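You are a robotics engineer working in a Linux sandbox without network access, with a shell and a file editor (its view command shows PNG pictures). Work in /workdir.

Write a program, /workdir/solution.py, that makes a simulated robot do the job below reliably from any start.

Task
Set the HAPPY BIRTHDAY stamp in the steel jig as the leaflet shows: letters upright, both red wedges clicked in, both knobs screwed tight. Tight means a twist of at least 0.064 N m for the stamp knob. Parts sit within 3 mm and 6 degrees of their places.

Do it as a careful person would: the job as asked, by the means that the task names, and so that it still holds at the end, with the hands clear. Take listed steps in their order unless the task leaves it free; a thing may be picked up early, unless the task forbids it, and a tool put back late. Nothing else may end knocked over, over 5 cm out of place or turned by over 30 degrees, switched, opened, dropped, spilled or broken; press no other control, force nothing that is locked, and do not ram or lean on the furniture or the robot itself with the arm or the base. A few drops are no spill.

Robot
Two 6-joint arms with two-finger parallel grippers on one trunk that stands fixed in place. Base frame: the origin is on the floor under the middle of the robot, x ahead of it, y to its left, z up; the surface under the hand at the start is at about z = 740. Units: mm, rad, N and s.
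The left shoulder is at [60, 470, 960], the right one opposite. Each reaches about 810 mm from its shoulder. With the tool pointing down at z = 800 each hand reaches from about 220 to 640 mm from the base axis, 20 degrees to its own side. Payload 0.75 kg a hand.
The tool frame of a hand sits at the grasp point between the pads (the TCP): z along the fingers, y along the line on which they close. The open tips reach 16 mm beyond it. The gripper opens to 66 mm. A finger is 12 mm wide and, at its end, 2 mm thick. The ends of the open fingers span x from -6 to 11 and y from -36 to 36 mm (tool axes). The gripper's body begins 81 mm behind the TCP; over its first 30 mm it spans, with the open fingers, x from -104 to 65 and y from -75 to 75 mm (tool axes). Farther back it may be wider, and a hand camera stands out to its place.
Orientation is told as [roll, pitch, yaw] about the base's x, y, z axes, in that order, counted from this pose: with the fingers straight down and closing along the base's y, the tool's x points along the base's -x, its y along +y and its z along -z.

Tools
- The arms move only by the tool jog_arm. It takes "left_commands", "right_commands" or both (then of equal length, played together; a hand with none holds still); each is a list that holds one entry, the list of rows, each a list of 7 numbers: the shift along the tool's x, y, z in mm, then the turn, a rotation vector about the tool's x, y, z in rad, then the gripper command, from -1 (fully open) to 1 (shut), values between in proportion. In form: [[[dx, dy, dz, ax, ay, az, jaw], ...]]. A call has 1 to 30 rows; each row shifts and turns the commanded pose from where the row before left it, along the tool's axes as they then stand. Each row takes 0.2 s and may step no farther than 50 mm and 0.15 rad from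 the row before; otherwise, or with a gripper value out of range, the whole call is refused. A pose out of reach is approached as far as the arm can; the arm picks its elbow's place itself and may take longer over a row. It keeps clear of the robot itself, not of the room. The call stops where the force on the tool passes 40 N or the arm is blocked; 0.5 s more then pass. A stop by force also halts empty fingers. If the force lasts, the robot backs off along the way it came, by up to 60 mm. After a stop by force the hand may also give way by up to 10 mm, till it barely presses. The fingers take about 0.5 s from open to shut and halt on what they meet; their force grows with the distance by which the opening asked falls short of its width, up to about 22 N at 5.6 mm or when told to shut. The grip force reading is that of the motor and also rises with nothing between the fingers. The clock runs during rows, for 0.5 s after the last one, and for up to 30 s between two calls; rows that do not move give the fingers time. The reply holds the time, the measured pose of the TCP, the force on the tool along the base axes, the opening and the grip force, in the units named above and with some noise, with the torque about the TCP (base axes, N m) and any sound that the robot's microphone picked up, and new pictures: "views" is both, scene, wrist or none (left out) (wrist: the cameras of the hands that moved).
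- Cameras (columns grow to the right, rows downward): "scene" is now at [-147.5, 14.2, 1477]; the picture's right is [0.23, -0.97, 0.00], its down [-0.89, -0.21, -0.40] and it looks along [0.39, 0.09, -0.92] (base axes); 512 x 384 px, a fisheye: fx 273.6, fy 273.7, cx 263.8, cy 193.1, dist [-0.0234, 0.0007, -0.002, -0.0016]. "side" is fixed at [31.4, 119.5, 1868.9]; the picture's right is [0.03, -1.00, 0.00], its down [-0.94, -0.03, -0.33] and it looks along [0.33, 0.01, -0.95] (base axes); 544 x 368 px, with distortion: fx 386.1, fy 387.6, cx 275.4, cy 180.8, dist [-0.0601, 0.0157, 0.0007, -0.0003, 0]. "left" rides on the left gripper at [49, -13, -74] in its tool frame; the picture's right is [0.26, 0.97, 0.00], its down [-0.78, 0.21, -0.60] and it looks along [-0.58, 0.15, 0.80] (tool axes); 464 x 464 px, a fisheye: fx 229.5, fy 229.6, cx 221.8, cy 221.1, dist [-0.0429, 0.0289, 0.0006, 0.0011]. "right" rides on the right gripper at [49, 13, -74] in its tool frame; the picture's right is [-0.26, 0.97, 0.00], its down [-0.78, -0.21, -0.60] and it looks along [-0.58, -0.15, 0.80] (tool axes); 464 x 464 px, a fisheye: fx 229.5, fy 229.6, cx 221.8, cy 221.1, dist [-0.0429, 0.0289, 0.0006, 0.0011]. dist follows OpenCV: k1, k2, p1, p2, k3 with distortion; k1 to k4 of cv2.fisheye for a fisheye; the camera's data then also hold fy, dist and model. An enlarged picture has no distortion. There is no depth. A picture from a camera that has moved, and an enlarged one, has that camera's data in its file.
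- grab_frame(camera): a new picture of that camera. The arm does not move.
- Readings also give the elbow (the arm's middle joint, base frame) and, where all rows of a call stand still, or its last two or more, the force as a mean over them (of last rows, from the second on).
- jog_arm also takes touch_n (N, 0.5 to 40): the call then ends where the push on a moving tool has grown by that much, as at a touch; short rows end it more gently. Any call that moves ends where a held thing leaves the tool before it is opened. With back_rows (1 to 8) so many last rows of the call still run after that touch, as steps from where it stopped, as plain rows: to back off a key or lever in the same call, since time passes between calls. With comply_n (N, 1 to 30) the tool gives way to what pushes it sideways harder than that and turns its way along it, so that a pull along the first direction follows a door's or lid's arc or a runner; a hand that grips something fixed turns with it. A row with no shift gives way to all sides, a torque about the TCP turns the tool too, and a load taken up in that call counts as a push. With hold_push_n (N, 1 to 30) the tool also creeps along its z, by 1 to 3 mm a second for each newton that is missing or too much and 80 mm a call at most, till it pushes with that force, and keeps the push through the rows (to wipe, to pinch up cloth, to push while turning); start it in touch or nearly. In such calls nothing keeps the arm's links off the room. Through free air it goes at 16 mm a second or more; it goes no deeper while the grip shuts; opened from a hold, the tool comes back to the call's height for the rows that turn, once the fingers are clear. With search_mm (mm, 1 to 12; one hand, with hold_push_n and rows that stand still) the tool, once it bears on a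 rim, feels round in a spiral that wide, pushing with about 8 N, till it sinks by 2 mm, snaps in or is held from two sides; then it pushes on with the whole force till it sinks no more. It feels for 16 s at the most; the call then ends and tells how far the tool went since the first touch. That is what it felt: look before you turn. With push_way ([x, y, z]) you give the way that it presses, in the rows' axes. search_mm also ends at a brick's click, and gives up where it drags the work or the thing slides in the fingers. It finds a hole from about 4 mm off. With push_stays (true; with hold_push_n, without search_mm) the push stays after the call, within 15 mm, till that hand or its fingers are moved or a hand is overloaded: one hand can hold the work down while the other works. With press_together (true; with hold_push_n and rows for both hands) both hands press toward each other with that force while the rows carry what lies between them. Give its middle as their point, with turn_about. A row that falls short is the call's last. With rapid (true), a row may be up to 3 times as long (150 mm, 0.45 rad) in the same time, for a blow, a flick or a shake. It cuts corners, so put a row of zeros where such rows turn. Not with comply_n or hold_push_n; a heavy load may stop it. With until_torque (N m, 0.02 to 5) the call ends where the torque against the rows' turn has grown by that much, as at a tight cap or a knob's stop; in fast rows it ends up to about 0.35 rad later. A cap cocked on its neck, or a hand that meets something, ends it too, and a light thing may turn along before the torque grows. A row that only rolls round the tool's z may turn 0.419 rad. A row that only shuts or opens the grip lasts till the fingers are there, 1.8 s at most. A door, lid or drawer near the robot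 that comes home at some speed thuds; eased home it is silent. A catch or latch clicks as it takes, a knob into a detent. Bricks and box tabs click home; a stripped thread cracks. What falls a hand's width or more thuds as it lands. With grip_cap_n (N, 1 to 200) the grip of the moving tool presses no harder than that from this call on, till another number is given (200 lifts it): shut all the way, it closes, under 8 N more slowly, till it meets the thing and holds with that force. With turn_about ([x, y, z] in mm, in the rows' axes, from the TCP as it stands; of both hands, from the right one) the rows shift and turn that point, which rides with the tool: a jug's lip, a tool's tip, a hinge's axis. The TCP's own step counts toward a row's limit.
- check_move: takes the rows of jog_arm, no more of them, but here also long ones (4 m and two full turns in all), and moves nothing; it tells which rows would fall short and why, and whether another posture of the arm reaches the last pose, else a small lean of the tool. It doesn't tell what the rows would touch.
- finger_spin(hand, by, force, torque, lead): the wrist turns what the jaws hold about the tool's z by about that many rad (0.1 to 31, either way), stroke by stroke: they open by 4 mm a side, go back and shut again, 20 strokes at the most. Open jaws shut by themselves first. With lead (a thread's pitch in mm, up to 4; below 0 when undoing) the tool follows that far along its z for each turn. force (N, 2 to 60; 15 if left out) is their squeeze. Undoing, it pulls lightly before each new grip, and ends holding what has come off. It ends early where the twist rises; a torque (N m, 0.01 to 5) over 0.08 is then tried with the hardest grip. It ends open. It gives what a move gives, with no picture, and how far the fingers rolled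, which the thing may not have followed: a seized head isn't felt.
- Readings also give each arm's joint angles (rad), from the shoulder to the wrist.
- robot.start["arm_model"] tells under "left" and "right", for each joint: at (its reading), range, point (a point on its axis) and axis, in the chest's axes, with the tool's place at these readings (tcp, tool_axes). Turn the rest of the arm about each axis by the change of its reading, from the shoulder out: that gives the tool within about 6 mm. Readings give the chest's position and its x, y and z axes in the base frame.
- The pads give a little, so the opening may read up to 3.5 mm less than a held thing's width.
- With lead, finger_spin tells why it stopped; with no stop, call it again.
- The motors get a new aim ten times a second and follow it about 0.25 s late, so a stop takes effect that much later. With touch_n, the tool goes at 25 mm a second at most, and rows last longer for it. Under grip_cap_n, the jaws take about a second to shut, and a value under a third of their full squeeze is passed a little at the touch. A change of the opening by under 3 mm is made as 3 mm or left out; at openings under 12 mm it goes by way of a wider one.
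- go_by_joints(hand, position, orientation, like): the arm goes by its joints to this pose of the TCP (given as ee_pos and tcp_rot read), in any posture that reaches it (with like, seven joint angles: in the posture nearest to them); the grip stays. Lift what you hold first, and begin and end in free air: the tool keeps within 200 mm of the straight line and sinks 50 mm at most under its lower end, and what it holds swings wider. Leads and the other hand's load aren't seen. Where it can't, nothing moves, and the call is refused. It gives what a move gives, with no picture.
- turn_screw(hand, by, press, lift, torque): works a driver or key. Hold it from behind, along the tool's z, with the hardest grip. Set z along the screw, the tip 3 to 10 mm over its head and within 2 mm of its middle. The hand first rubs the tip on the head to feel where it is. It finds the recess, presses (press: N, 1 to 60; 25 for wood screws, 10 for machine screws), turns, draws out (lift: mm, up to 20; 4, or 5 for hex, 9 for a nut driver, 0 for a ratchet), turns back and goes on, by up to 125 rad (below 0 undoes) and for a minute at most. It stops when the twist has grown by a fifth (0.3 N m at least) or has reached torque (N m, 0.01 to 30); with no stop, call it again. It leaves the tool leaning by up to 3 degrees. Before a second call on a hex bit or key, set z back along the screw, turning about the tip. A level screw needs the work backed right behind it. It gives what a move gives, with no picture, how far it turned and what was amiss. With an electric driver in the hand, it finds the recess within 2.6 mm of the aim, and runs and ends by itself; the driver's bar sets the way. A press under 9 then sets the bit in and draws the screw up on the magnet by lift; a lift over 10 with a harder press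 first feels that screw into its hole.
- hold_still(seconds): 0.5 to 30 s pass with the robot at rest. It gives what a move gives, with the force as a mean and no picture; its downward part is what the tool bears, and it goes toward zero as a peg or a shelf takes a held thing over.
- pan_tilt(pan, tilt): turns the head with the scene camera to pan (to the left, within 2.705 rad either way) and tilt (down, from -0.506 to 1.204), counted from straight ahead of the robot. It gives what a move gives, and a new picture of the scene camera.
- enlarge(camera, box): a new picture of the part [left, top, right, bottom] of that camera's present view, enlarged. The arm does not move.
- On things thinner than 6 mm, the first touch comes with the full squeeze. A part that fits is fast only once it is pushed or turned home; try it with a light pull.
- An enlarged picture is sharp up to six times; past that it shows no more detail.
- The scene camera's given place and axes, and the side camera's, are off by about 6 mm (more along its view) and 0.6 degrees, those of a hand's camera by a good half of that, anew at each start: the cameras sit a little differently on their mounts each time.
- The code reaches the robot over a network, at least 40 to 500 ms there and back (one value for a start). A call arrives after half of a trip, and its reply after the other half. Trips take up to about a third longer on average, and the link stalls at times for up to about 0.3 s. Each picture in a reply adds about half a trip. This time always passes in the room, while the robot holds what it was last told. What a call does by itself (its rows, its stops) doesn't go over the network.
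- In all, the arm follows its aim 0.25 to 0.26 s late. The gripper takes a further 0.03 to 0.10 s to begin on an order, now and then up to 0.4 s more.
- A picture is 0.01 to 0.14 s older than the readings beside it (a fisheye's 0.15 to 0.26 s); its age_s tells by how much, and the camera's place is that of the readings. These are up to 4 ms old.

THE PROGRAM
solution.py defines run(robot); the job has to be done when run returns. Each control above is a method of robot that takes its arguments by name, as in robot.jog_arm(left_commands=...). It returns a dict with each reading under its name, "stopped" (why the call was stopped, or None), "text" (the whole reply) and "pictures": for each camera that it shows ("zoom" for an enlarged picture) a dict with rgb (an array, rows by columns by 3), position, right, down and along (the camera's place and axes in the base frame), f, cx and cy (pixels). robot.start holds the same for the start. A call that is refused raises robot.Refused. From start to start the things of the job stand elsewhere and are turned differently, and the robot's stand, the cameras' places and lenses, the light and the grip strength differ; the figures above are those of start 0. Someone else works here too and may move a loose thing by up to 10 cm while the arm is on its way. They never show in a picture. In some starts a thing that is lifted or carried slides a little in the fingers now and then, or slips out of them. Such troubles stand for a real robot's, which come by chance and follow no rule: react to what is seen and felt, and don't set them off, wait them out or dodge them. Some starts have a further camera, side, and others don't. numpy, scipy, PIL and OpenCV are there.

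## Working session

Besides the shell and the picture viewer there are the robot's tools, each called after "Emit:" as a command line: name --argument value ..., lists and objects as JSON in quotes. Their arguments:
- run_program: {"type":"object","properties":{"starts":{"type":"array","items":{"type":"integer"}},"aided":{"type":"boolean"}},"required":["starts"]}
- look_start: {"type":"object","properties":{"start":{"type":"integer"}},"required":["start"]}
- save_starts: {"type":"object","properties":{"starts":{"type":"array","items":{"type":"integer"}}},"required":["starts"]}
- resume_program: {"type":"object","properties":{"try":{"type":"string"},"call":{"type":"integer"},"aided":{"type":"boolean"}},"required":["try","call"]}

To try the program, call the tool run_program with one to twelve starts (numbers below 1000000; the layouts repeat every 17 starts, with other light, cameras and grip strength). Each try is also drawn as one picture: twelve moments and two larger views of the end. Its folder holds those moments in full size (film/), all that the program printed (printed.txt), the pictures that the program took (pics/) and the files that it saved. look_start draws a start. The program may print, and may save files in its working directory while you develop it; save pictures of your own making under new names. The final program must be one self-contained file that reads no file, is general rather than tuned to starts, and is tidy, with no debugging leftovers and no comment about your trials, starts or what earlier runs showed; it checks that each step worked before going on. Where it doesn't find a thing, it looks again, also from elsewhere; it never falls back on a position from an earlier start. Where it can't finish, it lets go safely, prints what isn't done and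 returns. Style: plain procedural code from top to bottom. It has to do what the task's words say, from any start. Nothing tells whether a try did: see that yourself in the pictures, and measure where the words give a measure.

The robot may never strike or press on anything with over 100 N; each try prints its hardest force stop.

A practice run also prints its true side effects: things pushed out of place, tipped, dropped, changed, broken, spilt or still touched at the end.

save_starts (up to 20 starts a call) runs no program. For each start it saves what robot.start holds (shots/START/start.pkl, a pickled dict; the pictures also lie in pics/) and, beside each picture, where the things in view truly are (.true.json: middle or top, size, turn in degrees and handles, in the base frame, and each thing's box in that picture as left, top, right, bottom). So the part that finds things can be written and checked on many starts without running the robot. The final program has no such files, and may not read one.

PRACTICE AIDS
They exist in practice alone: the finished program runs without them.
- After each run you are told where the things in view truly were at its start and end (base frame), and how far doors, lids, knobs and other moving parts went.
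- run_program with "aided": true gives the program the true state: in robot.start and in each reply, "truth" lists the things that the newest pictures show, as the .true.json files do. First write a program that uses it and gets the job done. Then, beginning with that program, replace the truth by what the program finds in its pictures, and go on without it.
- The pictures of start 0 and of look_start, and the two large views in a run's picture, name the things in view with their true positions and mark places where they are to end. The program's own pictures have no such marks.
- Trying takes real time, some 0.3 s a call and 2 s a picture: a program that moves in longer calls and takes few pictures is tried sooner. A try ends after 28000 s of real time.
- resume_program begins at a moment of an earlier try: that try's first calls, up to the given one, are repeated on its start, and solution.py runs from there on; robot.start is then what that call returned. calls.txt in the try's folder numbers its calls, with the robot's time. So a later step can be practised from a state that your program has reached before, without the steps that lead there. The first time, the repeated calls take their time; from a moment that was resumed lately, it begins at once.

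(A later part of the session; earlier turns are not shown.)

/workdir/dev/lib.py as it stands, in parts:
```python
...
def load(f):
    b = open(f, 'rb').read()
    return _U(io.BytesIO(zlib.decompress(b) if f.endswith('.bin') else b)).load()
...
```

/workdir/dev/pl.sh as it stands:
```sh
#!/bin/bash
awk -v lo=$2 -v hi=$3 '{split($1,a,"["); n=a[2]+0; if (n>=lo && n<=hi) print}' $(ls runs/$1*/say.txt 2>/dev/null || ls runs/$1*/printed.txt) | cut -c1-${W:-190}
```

```bash
cd /workdir && cat src/pb_search.py src/pc_steps.py src/pz_main.py
```

```text
# ---------------------------------------------------------------- keeping track of the parts

ROWS = {SLOT_MIDDLE: FLOWER + 'HAPPY' + FLOWER, -SLOT_MIDDLE: 'BIRTHDAY'}
PARTS = Counter([('stamp', sign) for row in ROWS.values() for sign in row]
                + [(name, None) for name in ('frame', 'wedge', 'wedge', 'knob', 'knob')])


def loose(cell):
    return [thing for thing in cell.things if not thing.set and thing.kind not in (JIG, LEAFLET)]


def lacking(cell):
    """The names of the parts, and of the spare stamps, that are not accounted for."""
    wanted = PARTS + Counter(('stamp', sign) for sign in cell.homes)
    found = Counter((thing.kind.name, thing.sign) for thing in cell.things if not thing.doubtful)
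    return {name for name, _ in wanted - found}


def near_jig(cell, thing, margin):
    """Whether a part comes within a margin of the jig, seen from above."""
    corners = carry(inv(cell.jig.pose) @ thing.pose, thing.kind.shape.corners)
    return thing.kind is not FRAME and (np.abs(corners[:, :2]) < (127 + margin, 53 + margin)).all(1).any()


def alike(thing, other):
    return thing.kind.name == other.kind.name and apart(thing, other) < thing.kind.radius / 2


def look_again(cell):
    """Survey the table with the head camera, keeping what the hands have found out about parts that lie as before.

    Returns the parts that are gone from their places, and those that are at new ones.
    """
    earlier = loose(cell)
    known = [thing for thing in cell.things if thing not in earlier]
    cell.things = known + survey(head_view(cell), cell.bounds, known)
    cell.jig = next((thing for thing in cell.things if thing.kind is JIG), None)
    if cell.jig is None:
        raise Trouble('the jig is not found')
    found, gone = loose(cell), []
    for thing in found:
        thing.doubtful = near_jig(cell, thing, 0) or thing.kind in STAMPS and not (thing.sign and upright(thing))
    for old in earlier:
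        same = [thing for thing in found if alike(old, thing)]
        if same:
            same[0].doubtful |= old.doubtful
            if old.examined:
                vars(same[0]).update(vars(old))
        elif old.doubtful and near_jig(cell, old, 0):
            cell.things.append(old)
        else:
            gone.append(old)
    return gone, [thing for thing in found if earlier and not any(alike(old, thing) for old in earlier)]


def scan(cell, spot):
    """The unknown things that a hand's camera shows round a spot on the table."""
    view = look_at(cell, spot, Z, 170, 150)
    for arm, side in itertools.product([arm for arm in cell.arms if not arm.parked], (-1, 1)):
        fingers = silhouette(view, finger_solids(side), arm.tool @ rigid(side * arm.width / 2 * Y))
        view.rgb = np.where(cv2.dilate(fingers, np.ones((15, 15), np.uint8))[..., None], 255, view.rgb)
    found = survey(view, np.clip([spot[:2] - 150, spot[:2] + 150], *cell.bounds), cell.things)
    for thing in found:
        thing.doubtful = True
    return found


def unclaimed(cell, view, thing):
    """Where a view shows a part's colour, apart from the other parts that are known."""
    mask = colours_in(view)[{'frame': 'teal', 'wedge': 'red'}.get(thing.kind.name, 'wood')]
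    for other in cell.things:
        if other is not thing and not other.doubtful and other.kind not in (JIG, FRAME, LEAFLET):
            claim(view, mask, other)
    return mask.astype(np.float32)


def pose_in(cell, views, thing):
    """The kind and pose of a part, however it lies, that best fit some views, and the merit of that fit.

    The merit is the share of its edges that are found. It is more if a stamp's top can be read, and less if the
    part's colour is lacking or it sinks into anything fixed.
    """
    middle, screens, fixed = middle_of(thing), screens_near(cell, thing), obstacles(cell, *loose(cell))
    masks = [unclaimed(cell, view, thing) for view in views]

    def coloured(layers, points):
        return np.mean([sample(layer, project(view, points)) for view, layer in zip(views, layers)], 0)

    def merit(kind, pose, share):
        sunk = -clearance(pose[None], load_balls(kind, np.eye(4)), fixed, 0)[0]
        inner = carry(pose, 0.6 * kind.shape.points + 0.4 * kind.shape.middle)[None]
        legible = kind in STAMPS and any(identify(view, thing_of(kind, pose), 2, 90) for view in views)
        return share + 0.2 * legible - max(0.5 - coloured(masks, inner).mean(), 0) - 0.04 * max(sunk - 2, 0)

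    if thing.kind is not FRAME:
        places = middle + level_grid(*[np.arange(-24, 25, 3)] * 2, 0).reshape(-1, 1, 3)
        places = places + np.multiply.outer(np.arange(-15, 37, 3), Z)
        blurred = [cv2.GaussianBlur(mask, (0, 0), 10 * view.focal[0] / norm(middle - origin(view.pose)))
                   for view, mask in zip(views, masks)]
        middle = places.reshape(-1, 3)[(coloured(blurred, places) - norm(places - middle, axis=2) / 600).argmax()]
    turns = rigid(middle, GUESSES[:150, 3:] * (0.08 if thing.kind is FRAME else 1.4)) @ rigid(-origin(thing.pose))
    yaws = rigid((*middle[:2], TABLE), np.multiply.outer(np.arange(0, 360, 20) * DEG, Z))
    trials = [(thing.kind, thing.pose)]
    for kind in STAMPS if thing.kind in STAMPS else [thing.kind]:
        trials += [(kind, pose) for pose in turns @ thing.pose @ rigid(-kind.shape.middle)]
        trials += [(kind, yaw @ rest) for yaw in yaws for rest in kind.rests]
    for spread, keep in ((4, 20), (3, 6), (1.5, 1)):
        spread = np.repeat([spread, spread * 60 / thing.kind.radius], 3)
        fits = [(kind, *fit(views, kind.shape, pose, spread, None, screens)) for kind, pose, *_ in trials]
        trials = sorted(((*found[:2], merit(*found)) for found in fits), key=lambda trial: -trial[2])[:keep]
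    return trials[0]


def read_stamp(cell, stamp, views):
    """Read a stamp that may have its top at either end. Unread, it is taken to have its top at the lower end."""
    stamp.sign, stamp.lead = None, 0.0
    for closer in (False, False, True, True):
        way = stamp.pose[:3, 2]
        if closer and way[2] > -0.5:
            views = [look_at(cell, carry(stamp.pose, STAMP_HEIGHT * Z), way + 0.7 * Z, 70, 35)]
        if any([identify(view, stamp, 2, 90) for view in views]):
            return
        stamp.pose = end_for_end(stamp)
    if stamp.pose[2, 2] > 0:
        stamp.pose = end_for_end(stamp)


def examine(cell, thing):
    """Look closely at a part from two sides, and strike it off if it is not there. A stamp on its face is turned up."""
    for _ in range(3):
        side = cell.random.uniform(0, 2 * np.pi)
        views = [look_at(cell, middle_of(thing), carry(about(Z, side + turn), (0.55, 0, 1)), 50 + thing.kind.radius,
                         thing.kind.radius + 30) for turn in (0, np.pi)]
        thing.kind, thing.pose, merit = pose_in(cell, views, thing)
        twice = any(apart(thing, other) < 8 for other in cell.things if other is not thing and not other.doubtful
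                    and other.kind.name == thing.kind.name)
        if merit < 0.5 or twice:
            return cell.things.remove(thing)
        thing.doubtful, thing.examined = False, True
        if thing.kind in STAMPS:
            read_stamp(cell, thing, views)
        if thing.sign or thing.kind not in STAMPS:
            return
        thing.doubtful = True
        put_down(cell, *bring(cell, [thing]))


def take_stock(cell):
    """Account for all parts, by the head camera and then by the hands'. What has fallen on the jig is taken off."""
    gone, new = look_again(cell)
    for thing in new if lacking(cell) else ():
        thing.doubtful = True
    spots = [(*middle_of(thing)[:2], TABLE) for thing in new + gone + [cell.jig]]
    spots += list(level_grid((330, 600), range(-480, 500, 240), TABLE).reshape(-1, 3))
    while lacking(cell):
        unsure = [thing for thing in loose(cell) if thing.kind.name in lacking(cell) and not thing.examined
                  and (thing.doubtful or not spots)]
        if unsure:
            examine(cell, min(unsure, key=lambda thing: thing.lead))
        elif spots:
            cell.things += scan(cell, np.array(spots.pop(0)))
        else:
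            break
    cell.things = [thing for thing in cell.things if not (thing.doubtful and near_jig(cell, thing, 0))]
    for thing in loose(cell):
        if thing.sign and ('stamp', thing.sign) not in PARTS and upright(thing):
            cell.homes.setdefault(thing.sign, thing.pose)
        if near_jig(cell, thing, -1):
            put_down(cell, *bring(cell, [thing]))
    cell.unsure = False


def find(cell, name, sign=None):
    """The loose parts of this name and sign."""
    if cell.unsure:
        take_stock(cell)
    parts = [thing for thing in loose(cell) if (thing.kind.name, thing.sign) == (name, sign) and not thing.doubtful]
    if not parts:
        raise Trouble(f'no {name} {sign} is found' if sign else f'no {name} is found')
    return parts


# ---------------------------------------------------------------- the leaflet's steps

SLOT_SLACK = 7.5
THREAD_TOP, PITCH, STROKE_STEP, FIRM_TWIST = 23.0, 1.0, 0.1, 0.085
KNOB_SPREAD = (1, 1, 2, 1.5, 1.5, 0.1)


def fetch_hemmed_in(cell):
    """Move out those parts that the hands could no longer get at once the jig is filled."""
    for name, sign in PARTS:
        for thing in find(cell, name, sign):
            boxes = obstacles(cell, *[other for other in loose(cell) if other.sign not in cell.homes])
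            boxes += boxes_of([thing_of(FINISHED, raised(cell.jig.pose, JIG_HEIGHT))])
            if thing.kind is not FRAME and pick_costs(cell, thing, boxes)[0].min() > 6:
                put_down(cell, *bring(cell, [thing]))


def sits_at(pose, place, slack, degrees=5.0):
    """Whether a pose is within a slack along each axis, and within some degrees, of a place."""
    error = inv(place) @ pose
    return (np.abs(origin(error)) < slack).all() and norm(turn_of(error)) < degrees * DEG


def set_frame(cell):
    """Lower the frame between the jig's stops, feeling for the way in if it lands on one of them."""
    arm, goal = bring(cell, find(cell, 'frame'), raised(cell.jig.pose, JIG_HEIGHT))
    frame = arm.load
    travel(cell, arm, raised(goal @ inv(arm.hold), 45))
    check_load(cell, arm)
    check_room(cell, arm, goal)
    tool = goal @ inv(arm.hold)
    for radius in 3 * (0, 2, 4):
        if radius == 0:
            glide(cell, arm, raised(tool, 25), raised(tool, 16), touching=True)
            settle(cell, arm, raised(tool, 12), 1.0)
            glide(cell, arm, raised(tool, 3), stride=2.5)
        feel_round(cell, arm, raised(tool, max(-miss(arm, tool)[2] - 7, -1)), radius)
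        check_load(cell, arm)
        if sits_at(frame.pose, goal, (6, 6, 2), 1.5):
            break
    let_go(cell, arm)
    if not measure(cell, arm, view_on(cell, arm, frame), frame, (2, 2, 2, 1, 1, 1)):
        raise doubt(frame, 'is not seen on the jig')
    if not sits_at(frame.pose, goal, (5, 5, 3), 1.6):
        frame.examined = True
        raise Trouble('the frame does not sit in the jig')
    frame.set = True
    cell.frame, cell.seat = frame, rigid((*origin(frame.pose)[:2], goal[2, 3]), heading(frame.pose) * Z)


def see_frame(cell, arm, view):
    cell.frame.pose = cell.seat
    if not measure(cell, arm, view, cell.frame, (1.5, 1.5, 1.5, 0.3, 0.3, 0.4)):
        raise Trouble('the frame is not seen in the jig')


def see_both(cell, arm):
    """Measure the load and the frame in one picture."""
    view = hand_view(cell, arm, around(carry(arm.load.pose, 8 * Z), 48))
    check_load(cell, arm, view)
    see_frame(cell, arm, view)


def see_in_frame(cell, arm, thing, place, slack, spread=(2, 1, 2, 1, 2, 2)):
    """Make sure that a part sits at a place in the frame's axes. Returns its measured pose in these."""
    view = hand_view(cell, arm, around(carry(cell.seat @ place, thing.kind.shape.middle), 48))
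    see_frame(cell, arm, view)
    thing.pose = cell.frame.pose @ place
    seen = measure(cell, arm, view, thing, spread, cell.frame.pose) and not misread(view, thing)
    found, thing.pose = inv(cell.frame.pose) @ thing.pose, cell.seat @ place
    if seen and sits_at(found, place, slack):
        return found
    if thing.set and cell.failures < 2:
        raise Trouble(f'the {thing.kind.name} is not seen in its place')
    raise doubt(thing, 'does not sit in its place')


def slot_costs(kind, height, least, best, most):
    """Further costs for the grasps that put a part into a slot.

    The right hand does it, closing across the slot and leaning in from the arrows' end.
    """
    lean = np.arctan2(-kind.grasps[:, 0, 2], -kind.grasps[:, 2, 2]) / DEG
    fine = ((np.abs(kind.grasps[:, 1, 1]) > 0.9) & (np.abs(carry(kind.grasps, FINGERTIP)[:, 2] - height) < 1)
            & (lean > least) & (lean < most) & ((kind.grasps[:, 0, 0] > 0) | (kind is WEDGE)))
    return [np.full(len(lean), np.inf), np.where(fine, ((lean - best) / 25) ** 2, np.inf)]


def enter_slot(cell, arm, place, tilt):
    """Put the load into a slot at a place in the frame's axes. Returns the tool's pose for that place.

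    The load goes in tilted, its low edge first. That edge slides to the slot's wall, and then the load is righted.
    """
    def tool_for(height, shift=0.0, angle=0.0):
        edge = rigid(origin(place) - 10 * Y)
        tilted = edge @ rigid((0, shift, height), angle * X) @ inv(edge)
        return cell.frame.pose @ tilted @ place @ inv(arm.hold)

    travel(cell, arm, tool_for(48))
    for _ in range(3):
        for height in (10, 5):
            see_both(cell, arm)
            check_room(cell, arm, cell.frame.pose @ place)
            settle(cell, arm, tool_for(FRAME_HEIGHT + height, 1.8, tilt), 1.8, origin(arm.hold))
        glide(cell, arm, tool_for(FRAME_HEIGHT - 4.5, 1.8, tilt), tool_for(FRAME_HEIGHT - 5.5, -2.5, tilt),
              tool_for(FRAME_HEIGHT - 9, -1), stride=2.5)
        if miss(arm, tool_for(FRAME_HEIGHT - 4), origin(arm.hold))[2] > 0:
            glide(cell, arm, tool_for(0), stride=4, touching=True)
            if miss(arm, tool_for(5.5), origin(arm.hold))[2] > 0:
                return tool_for(0)
        glide(cell, arm, tool_for(FRAME_HEIGHT + 14), touching=True)
    raise Trouble(f'the {arm.load.kind.name} does not go into its slot')


def hover_over(cell, thing):
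    """Take an open hand, pointing down as nearly as it can, over a part in the frame. Returns its arm and pose."""
    tools = rigid(carry(thing.pose, 68 * Z)) @ slants() @ rigid(-FINGERTIP)
    return go_to_best(cell, tools, 6 * np.arccos(-tools[:, 2, 2]))


def set_stamp(cell, y, number):
    """Put a row's next stamp in at the slot's free end, and slide the row along to make room for what follows."""
    row, lengths = cell.rows[y], [24 if sign == FLOWER else 16 for sign in ROWS[y]] + [0]
    slide = lengths[number + 1] + SLOT_SLACK
    ends = SLOT_END - SLOT_SLACK - slide - np.cumsum(lengths[number::-1])[::-1]
    places = [rigid((end + length / 2, y, 0)) for end, length in zip(ends, lengths)]
    if number < len(row) and row[number].set:
        arm, _ = hover_over(cell, row[number])
    else:
        stamps = find(cell, 'stamp', ROWS[y][number])
        costs = slot_costs(stamps[0].kind, 23, 14, 24, 46)
        arm, goal = bring(cell, stamps, cell.seat @ rigid(slide * X) @ places[-1], costs)
        stamp, tool = arm.load, enter_slot(cell, arm, inv(cell.seat) @ goal, 6 * DEG)
        way = -cell.frame.pose[:3, 0]
        tool = rigid(slide * way) @ tool
        glide(cell, arm, rigid(way) @ tool, stride=4, touching=True)
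        short = way @ miss(arm, tool, origin(arm.hold))
        if short > 1:
            glide(cell, arm, rigid(min(short + 1.5, 7) * way) @ tool, stride=4, touching=True)
        let_go(cell, arm, 3.5)
        stamp.set, row[number:] = True, [stamp]
        for other, place in zip(row, places):
            other.pose = cell.seat @ place
    see_in_frame(cell, arm, row[number], places[-1], (6, 3, 4.5))


def set_wedge(cell, y):
    """Put a wedge in at a row's end, and press it down with the shut fingers till it clicks."""
    if not (y in cell.wedges and cell.wedges[y][0].set):
        wedges = find(cell, 'wedge')
        costs = slot_costs(WEDGE, 28, 20, 45, 60)
        arm, goal = bring(cell, wedges, cell.seat @ rigid((SLOT_END - SLOT_SLACK, y, 0)), costs)
        wedge, place, cell.clicks = arm.load, inv(cell.seat) @ goal, 0
        enter_slot(cell, arm, place, 12 * DEG)
        wedge.set, wedge.pose, cell.wedges[y] = True, goal, (wedge, raised(place, 1))
        let_go(cell, arm, 3.5)
    wedge, place = cell.wedges[y]
    if cell.clicks:
        return
    arm, tool = hover_over(cell, wedge)
    found = see_in_frame(cell, arm, wedge, place, (3.5, 2.5, 6))
    tool = rigid(carry(cell.frame.pose @ found, 39.5 * Z) - carry(tool, FINGERTIP)) @ tool
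    set_jaws(cell, arm, 0.0)
    glide(cell, arm, raised(tool, 25), raised(tool, 10))
    settle(cell, arm, raised(tool, 4), 1.5)
    reply = glide(cell, arm, raised(tool, -1))
    for force in range(5, 31, 4):
        if cell.clicks or norm(reply[arm.name + '_ft_force']) > 31:
            break
        reply = follow(cell, arm, np.tile(joints_for(arm, arm.goal), (3, 1)), push=force)
    ease(cell, arm)
    glide(cell, arm, raised(tool, 30), touching=True)
    set_jaws(cell, arm, WIDE_OPEN)
    if not cell.clicks:
        raise Trouble('the wedge has not clicked')


def mount_knob(cell, x):
    """Stand a knob on a stud."""
    knobs = find(cell, 'knob')
    by_head = np.where(KNOB.widths < 30, 0, np.inf)
    arm, goal = bring(cell, knobs, cell.seat @ rigid((x, 0, THREAD_TOP)), [by_head, by_head])
    knob, place = arm.load, inv(cell.seat) @ raised(goal, -THREAD_TOP)

    def tool_for(height):
        return cell.frame.pose @ raised(place, height) @ inv(arm.hold)

    def is_on():
        return miss(arm, tool_for(STUD_TOP - 2.5), origin(arm.hold))[2] > 0

    travel(cell, arm, tool_for(55))
    for _ in range(4):
        for height in (8, 3):
            see_both(cell, arm)
            check_room(cell, arm, goal)
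            settle(cell, arm, tool_for(STUD_TOP + height), 1.2, origin(arm.hold))
        glide(cell, arm, tool_for(THREAD_TOP - 2), stride=2.5)
        for radius in (1.2, 2.2):
            if not is_on():
                feel_round(cell, arm, tool_for(THREAD_TOP - 2), radius)
        if is_on():
            let_go(cell, arm)
            see_in_frame(cell, arm, knob, raised(place, THREAD_TOP), 3.0, KNOB_SPREAD)
            knob.set, knob.twists, cell.knobs[x] = True, [], knob
            return
        glide(cell, arm, tool_for(STUD_TOP + 12), touching=True)
    raise Trouble('the knob does not go onto its stud')


def stroke_at(cell, knob, stud):
    """The arm that can best turn a knob, and its tool's poses along a clockwise stroke in the stud's axes."""
    choices, boxes = [], obstacles(cell, knob)
    for arm, lean in itertools.product(cell.arms, range(-40, 41, 5)):
        grasps = about(Z, -STROKE_STEP * np.arange(130)) @ rigid(33 * Z, lean * DEG * Y) @ DOWN @ rigid(-FINGERTIP)
        low, high = (joints_for(arm, raised(stud, height) @ grasps) for height in (FRAME_HEIGHT, THREAD_TOP + 28))
        fine = (strain(low) < 0.65) & (strain(high) < 0.95)
        fine[fine] = arm_clearance(arm, low[fine], 44, boxes, 6) > 5
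        spans, count = ndimage.label(fine[:-1] & fine[1:] & (np.abs(np.diff(low, axis=0)).max(1) < 0.3))
        for steps in (np.flatnonzero(spans == span + 1) for span in range(count)):
            spare = max(len(steps) - 30, 0) // 2
            steps = steps[spare:spare + 30]
            if len(steps) > 7:
                choices.append((abs(lean) / 12 + 20 / (len(steps) - 3) + strain(low[steps]).max(), arm, grasps[steps]))
    if not choices:
        raise Trouble('no hand can turn the knob')
    return min(choices, key=lambda choice: choice[0])[1:]


def turn_once(cell, arm, path):
    """Grip a knob, turn it along a path till its twist rises, let go and turn back.

    Returns the turn and the twist that the wrist bore at its end.
    """
    def twist_in(reply):
        return arm.tool[:3, 2] @ reply[arm.name + '_moment']

    def reached():
        return norm(path - arm.joints, axis=1).argmin()

    settle(cell, arm, tool_at(arm, path[0]), 2.2)
    set_jaws(cell, arm, 0.0)
    if not 23 < arm.width < 31:
        raise Trouble('the fingers have not got the knob')
    reply = follow(cell, arm, path[:-4], push=4, until_torque=0.1)
    if reply['stopped']:
        reply = follow(cell, arm, np.vstack([arm.joints, path[reached() + 1:][:3]]), push=4)
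    twist = -twist_in(reply)
    if twist > 0.12:
        twist = min(twist, -twist_in(follow(cell, arm, np.vstack([arm.joints, path[reached() + 1:][:1]]), push=4)))
    steps = reached()
    ease(cell, arm)
    set_jaws(cell, arm, 44)
    follow(cell, arm, np.vstack([joints_for(arm, arm.goal), path[steps::-1]]))
    return steps * STROKE_STEP, twist


def tightness(knob):
    """The twist that a knob took in two of its last three strokes, beyond the friction that its first ones show."""
    return np.median(knob.twists[-3:]) - np.median(knob.twists[:12]) if knob.twists else 0.0


def set_knob(cell, x):
    """Put a knob on a stud, and turn it stroke by stroke till it is down and tight."""
    if not (x in cell.knobs and cell.knobs[x].set):
        mount_knob(cell, x)
    knob, stud = cell.knobs[x], cell.seat @ rigid(x * X)
    arm, stroke = stroke_at(cell, knob, stud)
    arm.opening = WIDE_OPEN
    travel(cell, arm, raised(stud, THREAD_TOP + 28) @ stroke[0])
    arm.opening = 44
    height, total = (inv(stud) @ knob.pose)[2, 3], 0.0
    while total < 9 * 2 * np.pi and len(knob.twists) < 150:
        height = see_in_frame(cell, arm, knob, rigid((x, 0, height)), 4.0, KNOB_SPREAD)[2, 3]
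        if height < FRAME_HEIGHT + 2.4 and tightness(knob) > FIRM_TWIST:
            return let_go(cell, arm)
        sunk = np.arange(len(stroke)) * STROKE_STEP * PITCH / (2 * np.pi)
        path = joints_for(arm, raised(cell.frame.pose @ rigid((x, 0, height)) @ stroke, -sunk))
        turn, twist = turn_once(cell, arm, path)
        total += turn
        knob.twists.append(twist)
    raise Trouble('the knob does not get tight')


# ---------------------------------------------------------------- the job

def restore_spares(cell):
    """Put back a spare stamp that the hands have moved, or that a falling part has toppled or spun round."""
    take_stock(cell)
    for stamp in loose(cell):
        home = cell.homes.get(stamp.sign)
        if home is not None and not sits_at(stamp.pose, home, 25, 22):
            if stamp.sign in cell.shifted or not upright(stamp) or sits_at(stamp.pose, home, 25, 180):
                put_down(cell, *bring(cell, [stamp], home))


def check_rows(cell):
    """Read the finished rows once more with the head camera."""
    view = head_view(cell)
    for stamp in itertools.chain(*cell.rows.values()):
        if likeness(view, stamp.pose, [stamp.sign], 4).max() < 0.6:
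            raise Trouble(f'the stamp {stamp.sign} is not seen in its place')


def withdraw(cell):
    free_hands(cell)
    park(cell, *cell.arms)


def attempt(cell, name, step, *arguments):
    """Try a step till it has worked, starting over with free hands and a new look after whatever has gone wrong."""
    for cell.failures in range(8):
        try:
            if cell.failures:
                free_hands(cell)
            step(cell, *arguments)
            return True
        except Exception as trouble:
            print(f'Trouble in {name}: {trouble}.')
            cell.unsure = True
    return False


def run(robot):
    cell = Record(robot=robot, arms=[arm_of(robot.start, name) for name in SIDES], head_error=np.eye(4),
                  bounds=((200, -640), (900, 700)), things=[], unsure=True, homes={}, shifted=set(),
                  jig=None, frame=None, seat=None, rows={y: [] for y in ROWS}, wedges={}, knobs={}, clicks=0,
                  random=np.random.default_rng(0), failures=0)
    steps = [('calibrating', calibrate), ('getting the parts within reach', fetch_hemmed_in),
             ('putting the frame into the jig', set_frame)]
    steps += [(f'setting {sign} in {row}', set_stamp, y, k) for y, row in ROWS.items() for k, sign in enumerate(row)]
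    steps += [(f'clicking the wedge in after {row}', set_wedge, y) for y, row in ROWS.items()]
    steps += [(f'screwing the {name} knob tight', set_knob, -side * STUD_X) for name, side in SIDES.items()]
    steps += [('leaving the spare stamps as they were', restore_spares), ('checking the rows', check_rows)]
    while steps and attempt(cell, *steps[0]):
        steps.pop(0)
    last = ('taking the hands away', withdraw)
    if not attempt(cell, *last):
        steps.append(last)
    if steps:
        print('Not done: ' + '; '.join(step[0] for step in steps) + '.')
    else:
        twists = ' and '.join(f'{tightness(knob):.2f}' for knob in cell.knobs.values())
        print(f'The stamp is set: both wedges have clicked in, and the knobs have taken {twists} N m.')
```

```bash
cd /workdir && cat dev/t_log.py | head -40; python3 dev/t_log.py runs/040_start198 156 188; W=170 dev/pl.sh 040_start198 150 330 | head -70
```

```text
exec(open('dev/lib.py').read())
np.set_printoptions(precision=1)
L=pickle.load(open(sys.argv[1]+'/log.pkl','rb')); lo,hi=int(sys.argv[2]),int(sys.argv[3])
prev=None
for c,name,kw,r in L:
    if lo<=c<=hi and name=='jog_arm':
        n='right' if 'right_commands' in kw else 'left'
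        rows=np.array(kw[n+'_commands'][0]); T=np.eye(4)
        for row in rows: T=T@rigid(row[:3],row[3:6])
        R=read_tool(prev,n) if prev else np.eye(4)
        print(c,r['time_s'],n[0],len(rows),'aim+',R[:3,:3]@origin(T),'moved',origin(read_tool(r,n))-origin(R),'z',r[n+'_ee_pos'][2],'F',r[n+'_ft_force'],'w',r[n+'_width'],r['stopped'] or '', {k:v for k,v in kw.items() if 'comm' not in k} or '')
    prev=r
156 416.1 r 30 aim+ [ 148.7 -189.6  -31.7] moved [ 152.6 -181.4  -12.1] z 807.9 F [11.6, 1.6, 2.3] w 65.9  
158 418.2 r 4 aim+ [0. 0. 0.] moved [-0.4 -0.2 -2.4] z 805.5 F [12.4, 3.1, 1.2] w 28.9  
159 420.2 r 6 aim+ [ -0.9  -3.3 -14.2] moved [ 1.4 -1.2 -5.1] z 800.4 F [4.8, 0.9, 3.4] w 28.9  
160 421.7 r 4 aim+ [  0.   -1.6 -14.9] moved [ -2.   -1.  -17.8] z 782.6 F [-14.4, -1.9, 4.0] w 28.9  
161 423.0 r 3 aim+ [11.5  1.3 34.3] moved [ 7.3  0.6 11.1] z 793.7 F [-4.6, -0.1, -4.3] w 28.9  
162 424.6 r 4 aim+ [-15.1  -3.2 -35.7] moved [-4.1  0.4 -2.4] z 791.3 F [19.4, 3.4, 11.0] w 29.2  
163 425.9 r 3 aim+ [-1.5 -0.3 -7.9] moved [-1.   0.  -0.7] z 790.6 F [-17.9, -4.3, 13.3] w 29.2  
164 427.2 r 3 aim+ [ 0.4 -3.4 -3.6] moved [1.1 0.1 0.3] z 790.9 F [-20.6, -3.1, 15.4] w 29.2  
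165 428.6 r 3 aim+ [ 3.8  3.6 18.1] moved [-0.3  0.1  0.2] z 791.1 F [18.1, 3.8, 7.9] w 29.2  
166 430.1 r 4 aim+ [0. 0. 0.] moved [-0.1  0.   0. ] z 791.1 F [16.0, 3.3, 7.3] w 29.2  
167 432.0 r 6 aim+ [ 3.5  0.6 40.3] moved [-4.4 -3.3  8.2] z 799.3 F [-3.8, -0.7, -5.8] w 28.9  
168 433.7 r 4 aim+ [0. 0. 0.] moved [1.  0.1 2.7] z 802.0 F [-3.8, -0.4, -5.1] w 65.9  
169 440.5 r 30 aim+ [-184.7 -142.   218.2] moved [-185.4 -141.1  225.7] z 1027.7 F [13.5, 1.4, 2.6] w 65.9  
170 445.6 r 22 aim+ [-209.2  -65.7  -33.7] moved [-210.7  -66.7  -24.2] z 1003.5 F [1.4, 1.4, 2.6] w 65.9  
178 465.6 r 30 aim+ [308.7 114.9  -9.8] moved [305.2 110.6 -21. ] z 982.5 F [-15.6, -2.1, -3.8] w 65.9  
179 470.9 r 23 aim+ [  89.6   95.  -184.9] moved [  92.7   97.7 -182.1] z 800.4 F [0.7, -0.4, 3.5] w 65.9  
181 473.1 r 4 aim+ [0. 0. 0.] moved [-2.1 -0.3 -7.3] z 793.1 F [0.5, 0.1, 0.6] w 28.9  
182 475.4 r 8 aim+ [ 3.9 -1.1 -2.3] moved [ 6.1 -0.2  7.8] z 800.9 F [-20.0, -3.7, 4.7] w 28.9  
183 477.0 r 4 aim+ [ -1.4   3.6 -15.9] moved [  0.1   1.6 -11.6] z 789.3 F [-8.0, -0.7, 5.6] w 28.9  
184 478.4 r 3 aim+ [ 0.1  0.3 -1.2] moved [2.9 1.2 9.6] z 798.9 F [11.5, 2.9, 1.0] w 28.9 stopped in row 3 (right hand): the force on the tool passed its limit at 40 N (the readings are from after the stop); the commanded pose is now the measured one 
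185 479.8 r 3 aim+ [1.6 0.6 5.2] moved [-0.4 -0.1 -1. ] z 797.9 F [17.4, 2.6, 1.3] w 28.9  
186 481.3 r 4 aim+ [0. 0. 0.] moved [-0.2  0.  -0.2] z 797.7 F [13.8, 2.4, 0.0] w 28.9  
187 483.3 r 6 aim+ [ 3.3  0.5 40.6] moved [ 0.9  0.8 28.2] z 825.9 F [25.0, 5.2, -3.0] w 28.9  
188 485.0 r 4 aim+ [0. 0. 0.] moved [ 1.1 -0.1  7.9] z 833.8 F [-12.0, -2.5, -3.2] w 65.9  
[150 400s]   fit r frameH share 0.79 [0.05 0.03 0.15] [0.07 0.32 0.07] z 8.8 w 20.7
[150 400s]   fit r frameH share 0.78 [-0.02 -0.04 -0.06] [-0.29  0.03 -0.03] z 8.9 w 20.7
[155 408s]   fit r frame share 0.89 [-0.16  0.34 -0.75] [-0.13  0.09  0.07] z 8.4 w 65.9
[155 408s] STEP 4 set_stamp 21.0 0
[155 408s] PLAN stamp * [ 650. -275.] ('right', 'tilt 25', np.float64(20.0), 4.5, True, array([ 519., -138.]), 5.0)
[155 408s] PLAN stamp * [601. -56.] ('right', 'tilt 40', np.float64(24.0), 4.5, False, array([280., -14.]), 7.4)
[157 416s]   fit r stampf share 0.86 [1.39 0.36 0.86] [0.07 0.11 0.13] z 0.9 w 65.9
[164 427s] TROUBLE the right hand does not get where it is sent 
[177 446s] survey {'leaflet': 0, 'jig': 0, 'frame': 0, 'wedge': 2, 'knob': 2} **AABDEHHIKLPPRTYY []
[177 446s] PLAN stamp * [ 652. -275.] ('right', 'tilt 25', np.float64(20.0), 4.5, True, array([ 519., -138.]), 5.4)
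[177 446s] PLAN stamp * [601. -56.] ('right', 'tilt 40', np.float64(24.0), 4.5, False, array([379., -60.]), 7.4)
[180 471s]   fit r stampf share 0.90 [1.72 0.51 0.53] [0.1  0.11 0.8 ] z 0.6 w 65.9
[184 478s] REPLY jog_arm {} stopped in row 3 (right hand): the force on the tool passed its limit at 40 N (the readings are from after the stop); the commanded pose is no
[184 478s] TROUBLE the right arm was stopped: stopped in row 3 (right hand): the force on the tool passed its limit at 40 N (the readings are from after the stop); the co
[197 497s] survey {'leaflet': 0, 'jig': 0, 'frame': 0, 'wedge': 2, 'knob': 2} **AABDEHHIKLPPRTYY []
[197 497s] PLAN stamp * [ 652. -275.] ('right', 'tilt 25', np.float64(20.0), 4.5, True, array([ 519., -138.]), 6.0)
[197 497s] PLAN stamp * [601. -56.] ('right', 'tilt 40', np.float64(24.0), 4.5, False, array([290., -36.]), 7.4)
[200 522s]   fit r stampf share 0.90 [1.63 0.44 0.88] [0.1  0.08 0.86] z 0.9 w 65.9
[204 530s] REPLY jog_arm {} stopped in row 3 (right hand): the force on the tool passed its limit at 40 N (the readings are from after the stop); the commanded pose is no
[204 530s] TROUBLE the right arm was stopped: stopped in row 3 (right hand): the force on the tool passed its limit at 40 N (the readings are from after the stop); the co
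[217 548s] survey {'leaflet': 0, 'jig': 0, 'frame': 0, 'wedge': 2, 'knob': 2} **AABDEHHIKLPPRTYY []
[217 548s] PLAN stamp * [ 652. -275.] ('right', 'tilt 25', np.float64(20.0), 4.5, True, array([ 519., -138.]), 5.5)
[217 548s] PLAN stamp * [601. -56.] ('right', 'tilt 40', np.float64(24.0), 4.5, False, array([298., -28.]), 7.6)
[220 574s]   fit r stampf share 0.89 [1.74 0.5  0.81] [0.12 0.13 0.93] z 0.9 w 65.9
[223 580s] REPLY jog_arm {} stopped in row 4 (right hand): the force on the tool passed its limit at 40 N (the readings are from after the stop); the commanded pose is no
[223 580s] TROUBLE the right arm was stopped: stopped in row 4 (right hand): the force on the tool passed its limit at 40 N (the readings are from after the stop); the co
[236 598s] survey {'leaflet': 0, 'jig': 0, 'frame': 0, 'wedge': 2, 'knob': 2} **AABDEHHIKLPPRTYY []
[236 598s] PLAN stamp * [ 652. -275.] ('right', 'tilt 25', np.float64(20.0), 4.5, True, array([ 519., -138.]), 6.1)
[236 598s] PLAN stamp * [601. -56.] ('right', 'tilt 40', np.float64(24.0), 4.5, False, array([270., -33.]), 7.9)
[239 624s]   fit r stampf share 0.86 [1.94 0.65 0.72] [0.11 0.11 0.8 ] z 0.8 w 65.9
[242 629s] REPLY jog_arm {} stopped in row 4 (right hand): the force on the tool passed its limit at 40 N (the readings are from after the stop); the commanded pose is no
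[242 629s] TROUBLE the right arm was stopped: stopped in row 4 (right hand): the force on the tool passed its limit at 40 N (the readings are from after the stop); the co
[255 648s] survey {'leaflet': 0, 'jig': 0, 'frame': 0, 'wedge': 2, 'knob': 2} **AABDEHHIKLPPRTYY []
[255 648s] PLAN stamp * [ 652. -275.] ('right', 'tilt 25', np.float64(20.0), 4.5, True, array([ 519., -138.]), 5.7)
[255 648s] PLAN stamp * [601. -56.] ('right', 'tilt 40', np.float64(24.0), 4.5, False, array([348., -64.]), 7.8)
[258 674s]   fit r stampf share 0.90 [1.92 0.67 0.72] [0.11 0.11 0.98] z 0.8 w 65.9
[263 682s] REPLY jog_arm {} stopped in row 3 (right hand): the force on the tool passed its limit at 40 N (the readings are from after the stop); the commanded pose is no
[263 682s] TROUBLE the right arm was stopped: stopped in row 3 (right hand): the force on the tool passed its limit at 40 N (the readings are from after the stop); the co
[276 701s] survey {'leaflet': 0, 'jig': 0, 'frame': 0, 'wedge': 2, 'knob': 2} **AABDEHHIKLPPRTYY []
[276 701s] PLAN stamp * [ 652. -275.] ('right', 'tilt 25', np.float64(20.0), 4.5, True, array([ 519., -138.]), 6.5)
[276 701s] PLAN stamp * [601. -56.] ('right', 'tilt 40', np.float64(24.0), 4.5, False, array([297., -48.]), 8.0)
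[279 726s]   fit r stampf share 0.88 [1.66 0.58 0.71] [0.11 0.11 0.89] z 0.8 w 65.9
[283 733s] REPLY jog_arm {} stopped in row 3 (right hand): the force on the tool passed its limit at 40 N (the readings are from after the stop); the commanded pose is no
[283 733s] TROUBLE the right arm was stopped: stopped in row 3 (right hand): the force on the tool passed its limit at 40 N (the readings are from after the stop); the co
[296 752s] survey {'leaflet': 0, 'jig': 0, 'frame': 0, 'wedge': 2, 'knob': 2} **AABDEHHIKLPPRTYY []
[296 752s] PLAN stamp * [ 652. -275.] ('right', 'tilt 20', np.float64(24.0), 4.5, False, array([286., -41.]), 6.4)
[296 752s] PLAN stamp * [601. -56.] ('right', 'tilt 40', np.float64(24.0), 4.5, False, array([290., -16.]), 7.8)
[300 779s]   fit r stampf share 0.96 [ 0.37 -0.8   1.06] [0.17 0.12 0.82] z 1.1 w 65.9
[307 790s]   fit r stampfH share 0.85 [ 1.19  0.44 -0.19] [-0.95 -1.03 -0.31] z 35.2 w 22.9
[311 809s]   fit r stampfH share 1.00 [-1.36 -0.06  1.34] [ 0.77 -1.05  0.49] z 34.4 w 22.9
[318 821s] PLAN stamp * [286. -41.] ('right', 'tilt 5', np.float64(24.0), 4.5, False, array([293., -37.]), 5.9)
[320 828s]   fit r stampf share 0.89 [-0.57  3.52  0.92] [0.01 0.38 0.23] z 0.9 w 65.9
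[328 840s]   fit r stampfH share 0.96 [ 0.44  0.19 -0.13] [0.22 0.52 0.39] z 46.8 w 22.9
[330 843s]   fit r stampfH share 0.97 [0.07 0.12 0.08] [-0.13  0.63 -0.21] z 46.4 w 22.9
```

```bash
cd /workdir && grep -n "Trouble" -B3 -A3 runs/040_start195/say.txt | cut -c1-200 | head -80; cat runs/040_start195/printed.txt | tail -12
```

```text
Trouble in setting P in *HAPPY*: the stamp has shifted too far in the fingers.
Trouble in clicking the wedge in after *HAPPY*: the wedge is not as it was seen.
Trouble in screwing the left knob tight: the frame is not seen in the jig.
Trouble in screwing the left knob tight: the knob is not seen in its place.
Trouble in screwing the left knob tight: the frame is not seen in the jig.
Trouble in screwing the left knob tight: the frame is not seen in the jig.
The stamp is set: both wedges have clicked in, and the knobs have taken 0.19 and 0.12 N m.
```

```bash
cd /workdir && cat src/p2_models.py | sed -n 1,147p; cat > /tmp/j.py <<'EOF'
exec(open('dev/lib.py').read())
np.set_printoptions(precision=3,suppress=True)
L=pickle.load(open('runs/040_start198/log.pkl','rb'))
for c,name,kw,r in L:
    if (156<=c<=165 or 179<=c<=185 or 299<=c<=306) and name=='jog_arm':
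        print(c,r['right_ee_pos'],r['right_joint angles'],r['right_ft_force'])
EOF
python3 /tmp/j.py
```

```text
# ---------------------------------------------------------------- the parts' shapes

def block(xs, ys, zs):
    return np.array(list(itertools.product(xs, ys, zs)), float)


def turned(profile, x=0.0, sides=32):
    """The corners of a solid of revolution about z, from its (height, radius) pairs."""
    angles = (np.arange(sides) + 0.5) * 2 * np.pi / sides
    return np.array([(x + r * np.cos(a), r * np.sin(a), z) for z, r in profile for a in angles])


def patch(xs, ys, z):
    return np.array([(xs[0], ys[0], z), (xs[1], ys[0], z), (xs[1], ys[1], z), (xs[0], ys[1], z)], float)


def faces_of(solid):
    return np.unique(ConvexHull(solid).equations.round(5), axis=0)


def shape_of(solids, marks=(), spacing=1.5, bevel=0.15):
    """A part's model from convex solids and polygons painted on it.

    It holds points along the outer edges, each with the edge's direction and the normals of its two faces.
    The edges show a little inside the solids' own, by the bevel.
    """
    faces = [faces_of(solid) for solid in solids]
    edges = []
    for solid, planes in zip(solids, faces):
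        on = np.abs(solid @ planes[:, :3].T + planes[:, 3]) < 0.01
        for i, j in zip(*np.nonzero(np.triu(on.T.astype(int) @ on == 2, 1))):
            edges.append((*solid[on[:, i] & on[:, j]], planes[i, :3], planes[j, :3]))
    for mark in marks:
        normal = unit(np.cross(mark[1] - mark[0], mark[2] - mark[1]))
        edges += [(a, b, normal, normal) for a, b in zip(mark, np.roll(mark, 1, 0))]
    rows = []
    for a, b, first, second in edges:
        count = max(1, int(norm(b - a) / spacing))
        rows += [(a + (b - a) * (k + 0.5) / count, unit(b - a), first, second) for k in range(count)]
    points, ways, first, second = np.array(rows).transpose(1, 0, 2)
    fold = (first * second).sum(1)
    buried = np.zeros(len(points), bool)
    for own, other in ((first, second), (second, first)):
        probe = points + 0.4 * unit(other - fold[:, None] * own) - 0.03 * own
        for planes in faces:
            buried |= (probe @ planes[:, :3].T + planes[:, 3] < 0).all(1) & (fold < 0.9999)
    keep = ~buried
    points = points - bevel * (first + second) * ((fold < 0.9999) / (1 + fold))[:, None]
    faces = [planes + (0, 0, 0, bevel) for planes in faces]
    corners = np.vstack(solids)
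    return Record(solids=solids, faces=faces, points=points[keep], ways=ways[keep], first=first[keep],
                  second=second[keep], sharp=((fold < 0.87) | (fold > 0.9999))[keep], corners=corners,
                  middle=(corners.min(0) + corners.max(0)) / 2)


STAMP_HEIGHT, STAMP_DEPTH = 36.0, 20.0
FRAME_HEIGHT, SLOT_END, SLOT_MIDDLE, STUD_X, STUD_TOP = 16.0, 71.5, 21.0, 96.0, 28.0
JIG_HEIGHT = 8.0
RED_LINE = (-6.7, 6.7), (-8.9, -6.8)


def frame_shape():
    heights, along = (0, FRAME_HEIGHT), (-SLOT_END, SLOT_END)
    solids = [block(along, (-10.5, 10.5), heights)]
    marks = []
    for s in (-1, 1):
        solids += [block(along, (31.5 * s, 40 * s), heights), block((SLOT_END * s, 114 * s), (-40, 40), heights),
                   turned([(FRAME_HEIGHT, 3), (STUD_TOP - 0.8, 3), (STUD_TOP, 2.2)], STUD_X * s, 16)]
        y = SLOT_MIDDLE * s
        marks.append(np.array([(74, y, FRAME_HEIGHT), (83, y - 7, FRAME_HEIGHT), (83, y + 7, FRAME_HEIGHT)], float))
    return shape_of(solids, marks, 2.0)


def jig_shape():
    stop = np.vstack([block((-15, 15), (0, 8), (JIG_HEIGHT,)), block((-15, 15), (0,), (13,)),
                      block((-15, 15), (2.5, 8), (16,))])
    places = [rigid((x, 40.5, 0)) for x in (-85, 85)] + [rigid((114.6, 0, 0), -90 * DEG * Z)]
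    stops = [carry(about(Z, a) @ place, stop) for a in (0, np.pi) for place in places]
    tabs = [block((127.5 * s, 148 * s), (-12, 12), (0, 4)) for s in (-1, 1)]
    return shape_of(stops + tabs + [block((-127.5, 127.5), (-53.2, 53.2), (0, JIG_HEIGHT))], spacing=2.0)


def wedge_shape():
    """Upright, with the origin on the floor of the slot that it sits in."""
    body = np.vstack([block((-4.5, 4.5), (-9.75, 9.75), (0.4,)), block((-6.55, 6.55), (-9.75, 9.75), (10, 38))])
    return shape_of([body] + [block((-6.55, 6.55), (9.75 * s, 13.55 * s), (16.1, 18.9)) for s in (-1, 1)], spacing=1.0)


def knob_shape():
    """Upright, with the mouth of its hole at the origin."""
    hole = turned([(0, 3.3)], sides=12)[::-1]
    return shape_of([turned([(0, 10.5), (1, 11), (22, 8.5)]), turned([(22, 8.5), (29, 14), (41, 14), (46, 9)])],
                    [hole], 1.0, 0.0)


# A finger at its tip and at its root: its span in x, its span in y outward from the opening, and its z.
FINGER = ((-1.94, 7.55), (-14.7, 20.5)), ((-0.09, 2.8), (3.45, 15.2)), (16.23, -20.2)
FINGERTIP = np.array([2.8, 0, 14.8])


def resting(shape, turn):
    """The pose, turned like another, in which a shape touches the level z = 0 with its middle over the origin."""
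    turn = rigid(-origin(turn)) @ turn
    return rigid(-carry(turn, shape.middle) * (1, 1, 0) - carry(turn, shape.corners)[:, 2].min() * Z) @ turn


def kind_of(name, shape, colour, rests, twins=(0,), grips=(), rounding=0.0):
    """A kind of part.

    Rests are the turns in which it can lie on a level, the steadiest first. Twins are the turns about its own z
    that change nothing. Grips are the (axis, point, width) at which the fingertips may close on it; they give the
    grasps, which are poses of the tool in the part's axes.
    """
    rests = [resting(shape, rigid(turn=turn)) for turn in rests]
    boxes = [(rigid((s.min(0) + s.max(0)) / 2), np.ptp(s, axis=0) / 2, rounding) for s in shape.solids]
    leans = about(Z, np.array([0, np.pi]))[:, None] @ about(Y, np.arange(0, 360, 5) * DEG) @ rigid(-FINGERTIP)
    grasps = [(rigid(point, np.cross(Y, axis) * np.pi / 2) @ lean, width)
              for axis, point, width in grips for lean in leans.reshape(-1, 4, 4)]
    return Record(name=name, shape=shape, colour=colour, rests=rests, twins=about(Z, np.array(twins) * DEG),
                  grasps=np.array([grasp for grasp, _ in grasps]), widths=np.array([width for _, width in grasps]),
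                  boxes=boxes, radius=norm(shape.corners - shape.middle, axis=1).max())


def stamp_kind(length, marks, twins):
    wood = block((-length / 2, length / 2), (-10, 10), (3, STAMP_HEIGHT))
    rubber = block((1 - length / 2, length / 2 - 1), (-9, 9), (0, 3))
    shape = shape_of([wood, rubber], marks, 1.0)
    grips = [(axis, (0, 0, z), width) for z in (23, 14, 30) for axis, width in ((Y, STAMP_DEPTH), (X, length))]
    return kind_of('stamp', shape, 'tan', [0 * X, 90 * DEG * Y, 90 * DEG * X, np.pi * X], twins, grips)


LETTER_STAMP = stamp_kind(16.0, [patch(*RED_LINE, STAMP_HEIGHT)], (0,))
FLOWER_STAMP = stamp_kind(24.0, [], (0, 180))
STAMPS = [LETTER_STAMP, FLOWER_STAMP]
FRAME = kind_of('frame', frame_shape(), 'teal', [0 * X], (0,), [(Y, (x, 0, 7), 21.0) for x in (0, -15, 15)])
WEDGE = kind_of('wedge', wedge_shape(), 'red', [90 * DEG * Y, 180 * DEG * X], (0, 180),
                [(Y, (0, 0, 28), 19.5), (Y, (0, 0, 8), 19.5), (Z, (0, 0, 19), 37.6)])
KNOB = kind_of('knob', knob_shape(), 'brown', [86 * DEG * Y, 0 * X, 180 * DEG * X], range(0, 360, 15),
               [(Y, (0, 0, 35), 28.0), (Z, (0, 0, 23), 46.0)], 8.0)
JIG = kind_of('jig', jig_shape(), 'grey', [0 * X], (0, 180))
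FINISHED = kind_of('finished', shape_of([block((-114, 114), (-40, 40), (0, 38)),
                                         block((-110, 110), (-14, 14), (38, 62))]), 'teal', [0 * X])
DRAWING = kind_of('drawing', shape_of([block((-194, 194), (117, 257), (-0.1, 0))], (), 8.0, 0.0), 'teal', [0 * X])
DRAWING.rests = [rigid(-94 * Y, 60 * DEG * X)]
LEAFLET = kind_of('leaflet', shape_of([block((-211, 211), (0, 305), (-40, 0))], spacing=8.0), 'grey', [0 * X])
156 [653.0, -268.9, 807.9] [0.201, 1.122, 0.0, 0.609, 0.424, 1.281, -1.415] [11.6, 1.6, 2.3]
158 [652.6, -269.1, 805.5] [0.201, 1.122, 0.0, 0.614, 0.424, 1.274, -1.417] [12.4, 3.1, 1.2]
159 [654.0, -270.3, 800.4] [0.199, 1.133, 0.0, 0.609, 0.422, 1.267, -1.419] [4.8, 0.9, 3.4]
160 [652.0, -271.3, 782.6] [0.199, 1.161, 0.0, 0.613, 0.422, 1.25, -1.438] [-14.4, -1.9, 4.0]
161 [659.3, -270.7, 793.7] [0.199, 1.155, 0.0, 0.59, 0.421, 1.246, -1.424] [-4.6, -0.1, -4.3]
162 [655.2, -270.3, 791.3] [0.195, 1.148, 0.0, 0.614, 0.435, 1.244, -1.431] [19.4, 3.4, 11.0]
163 [654.2, -270.3, 790.6] [0.199, 1.143, 0.0, 0.623, 0.428, 1.243, -1.436] [-17.9, -4.3, 13.3]
164 [655.3, -270.2, 790.9] [0.199, 1.15, 0.0, 0.609, 0.426, 1.248, -1.44] [-20.6, -3.1, 15.4]
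165 [655.0, -270.1, 791.1] [0.199, 1.15, 0.0, 0.607, 0.426, 1.251, -1.443] [18.1, 3.8, 7.9]
179 [653.3, -272.8, 800.4] [0.197, 1.15, 0.0, 0.572, 0.41, 1.302, -1.421] [0.7, -0.4, 3.5]
181 [651.2, -273.1, 793.1] [0.197, 1.152, 0.0, 0.592, 0.412, 1.288, -1.424] [0.5, 0.1, 0.6]
182 [657.3, -273.3, 800.9] [0.192, 1.183, 0.0, 0.506, 0.417, 1.332, -1.436] [-20.0, -3.7, 4.7]
183 [657.4, -271.7, 789.3] [0.195, 1.19, 0.0, 0.531, 0.419, 1.295, -1.449] [-8.0, -0.7, 5.6]
184 [660.3, -270.5, 798.9] [0.195, 1.187, 0.0, 0.508, 0.421, 1.309, -1.429] [11.5, 2.9, 1.0]
185 [659.9, -270.6, 797.9] [0.195, 1.187, 0.0, 0.513, 0.421, 1.306, -1.429] [17.4, 2.6, 1.3]
299 [646.1, -267.1, 801.6] [0.384, 0.918, 0.0, 1.018, -0.208, 0.881, -2.634] [-15.6, -6.8, 2.0]
301 [646.3, -266.8, 801.6] [0.386, 0.918, 0.0, 1.016, -0.208, 0.881, -2.634] [-12.8, -5.8, 2.2]
302 [648.7, -265.0, 796.5] [0.384, 0.929, 0.0, 1.018, -0.201, 0.857, -2.637] [4.3, 2.1, 4.5]
303 [648.5, -265.3, 788.8] [0.384, 0.937, 0.0, 1.028, -0.206, 0.831, -2.635] [5.5, 2.0, 3.7]
304 [647.7, -265.0, 779.0] [0.382, 0.951, 0.0, 1.038, -0.206, 0.808, -2.635] [3.4, 1.9, 4.3]
305 [647.5, -265.1, 778.4] [0.382, 0.951, 0.0, 1.04, -0.201, 0.805, -2.637] [4.6, 2.7, 5.4]
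306 [647.4, -265.7, 811.9] [0.382, 0.897, 0.0, 1.023, -0.194, 0.881, -2.651] [-2.1, -0.7, -6.5]
```

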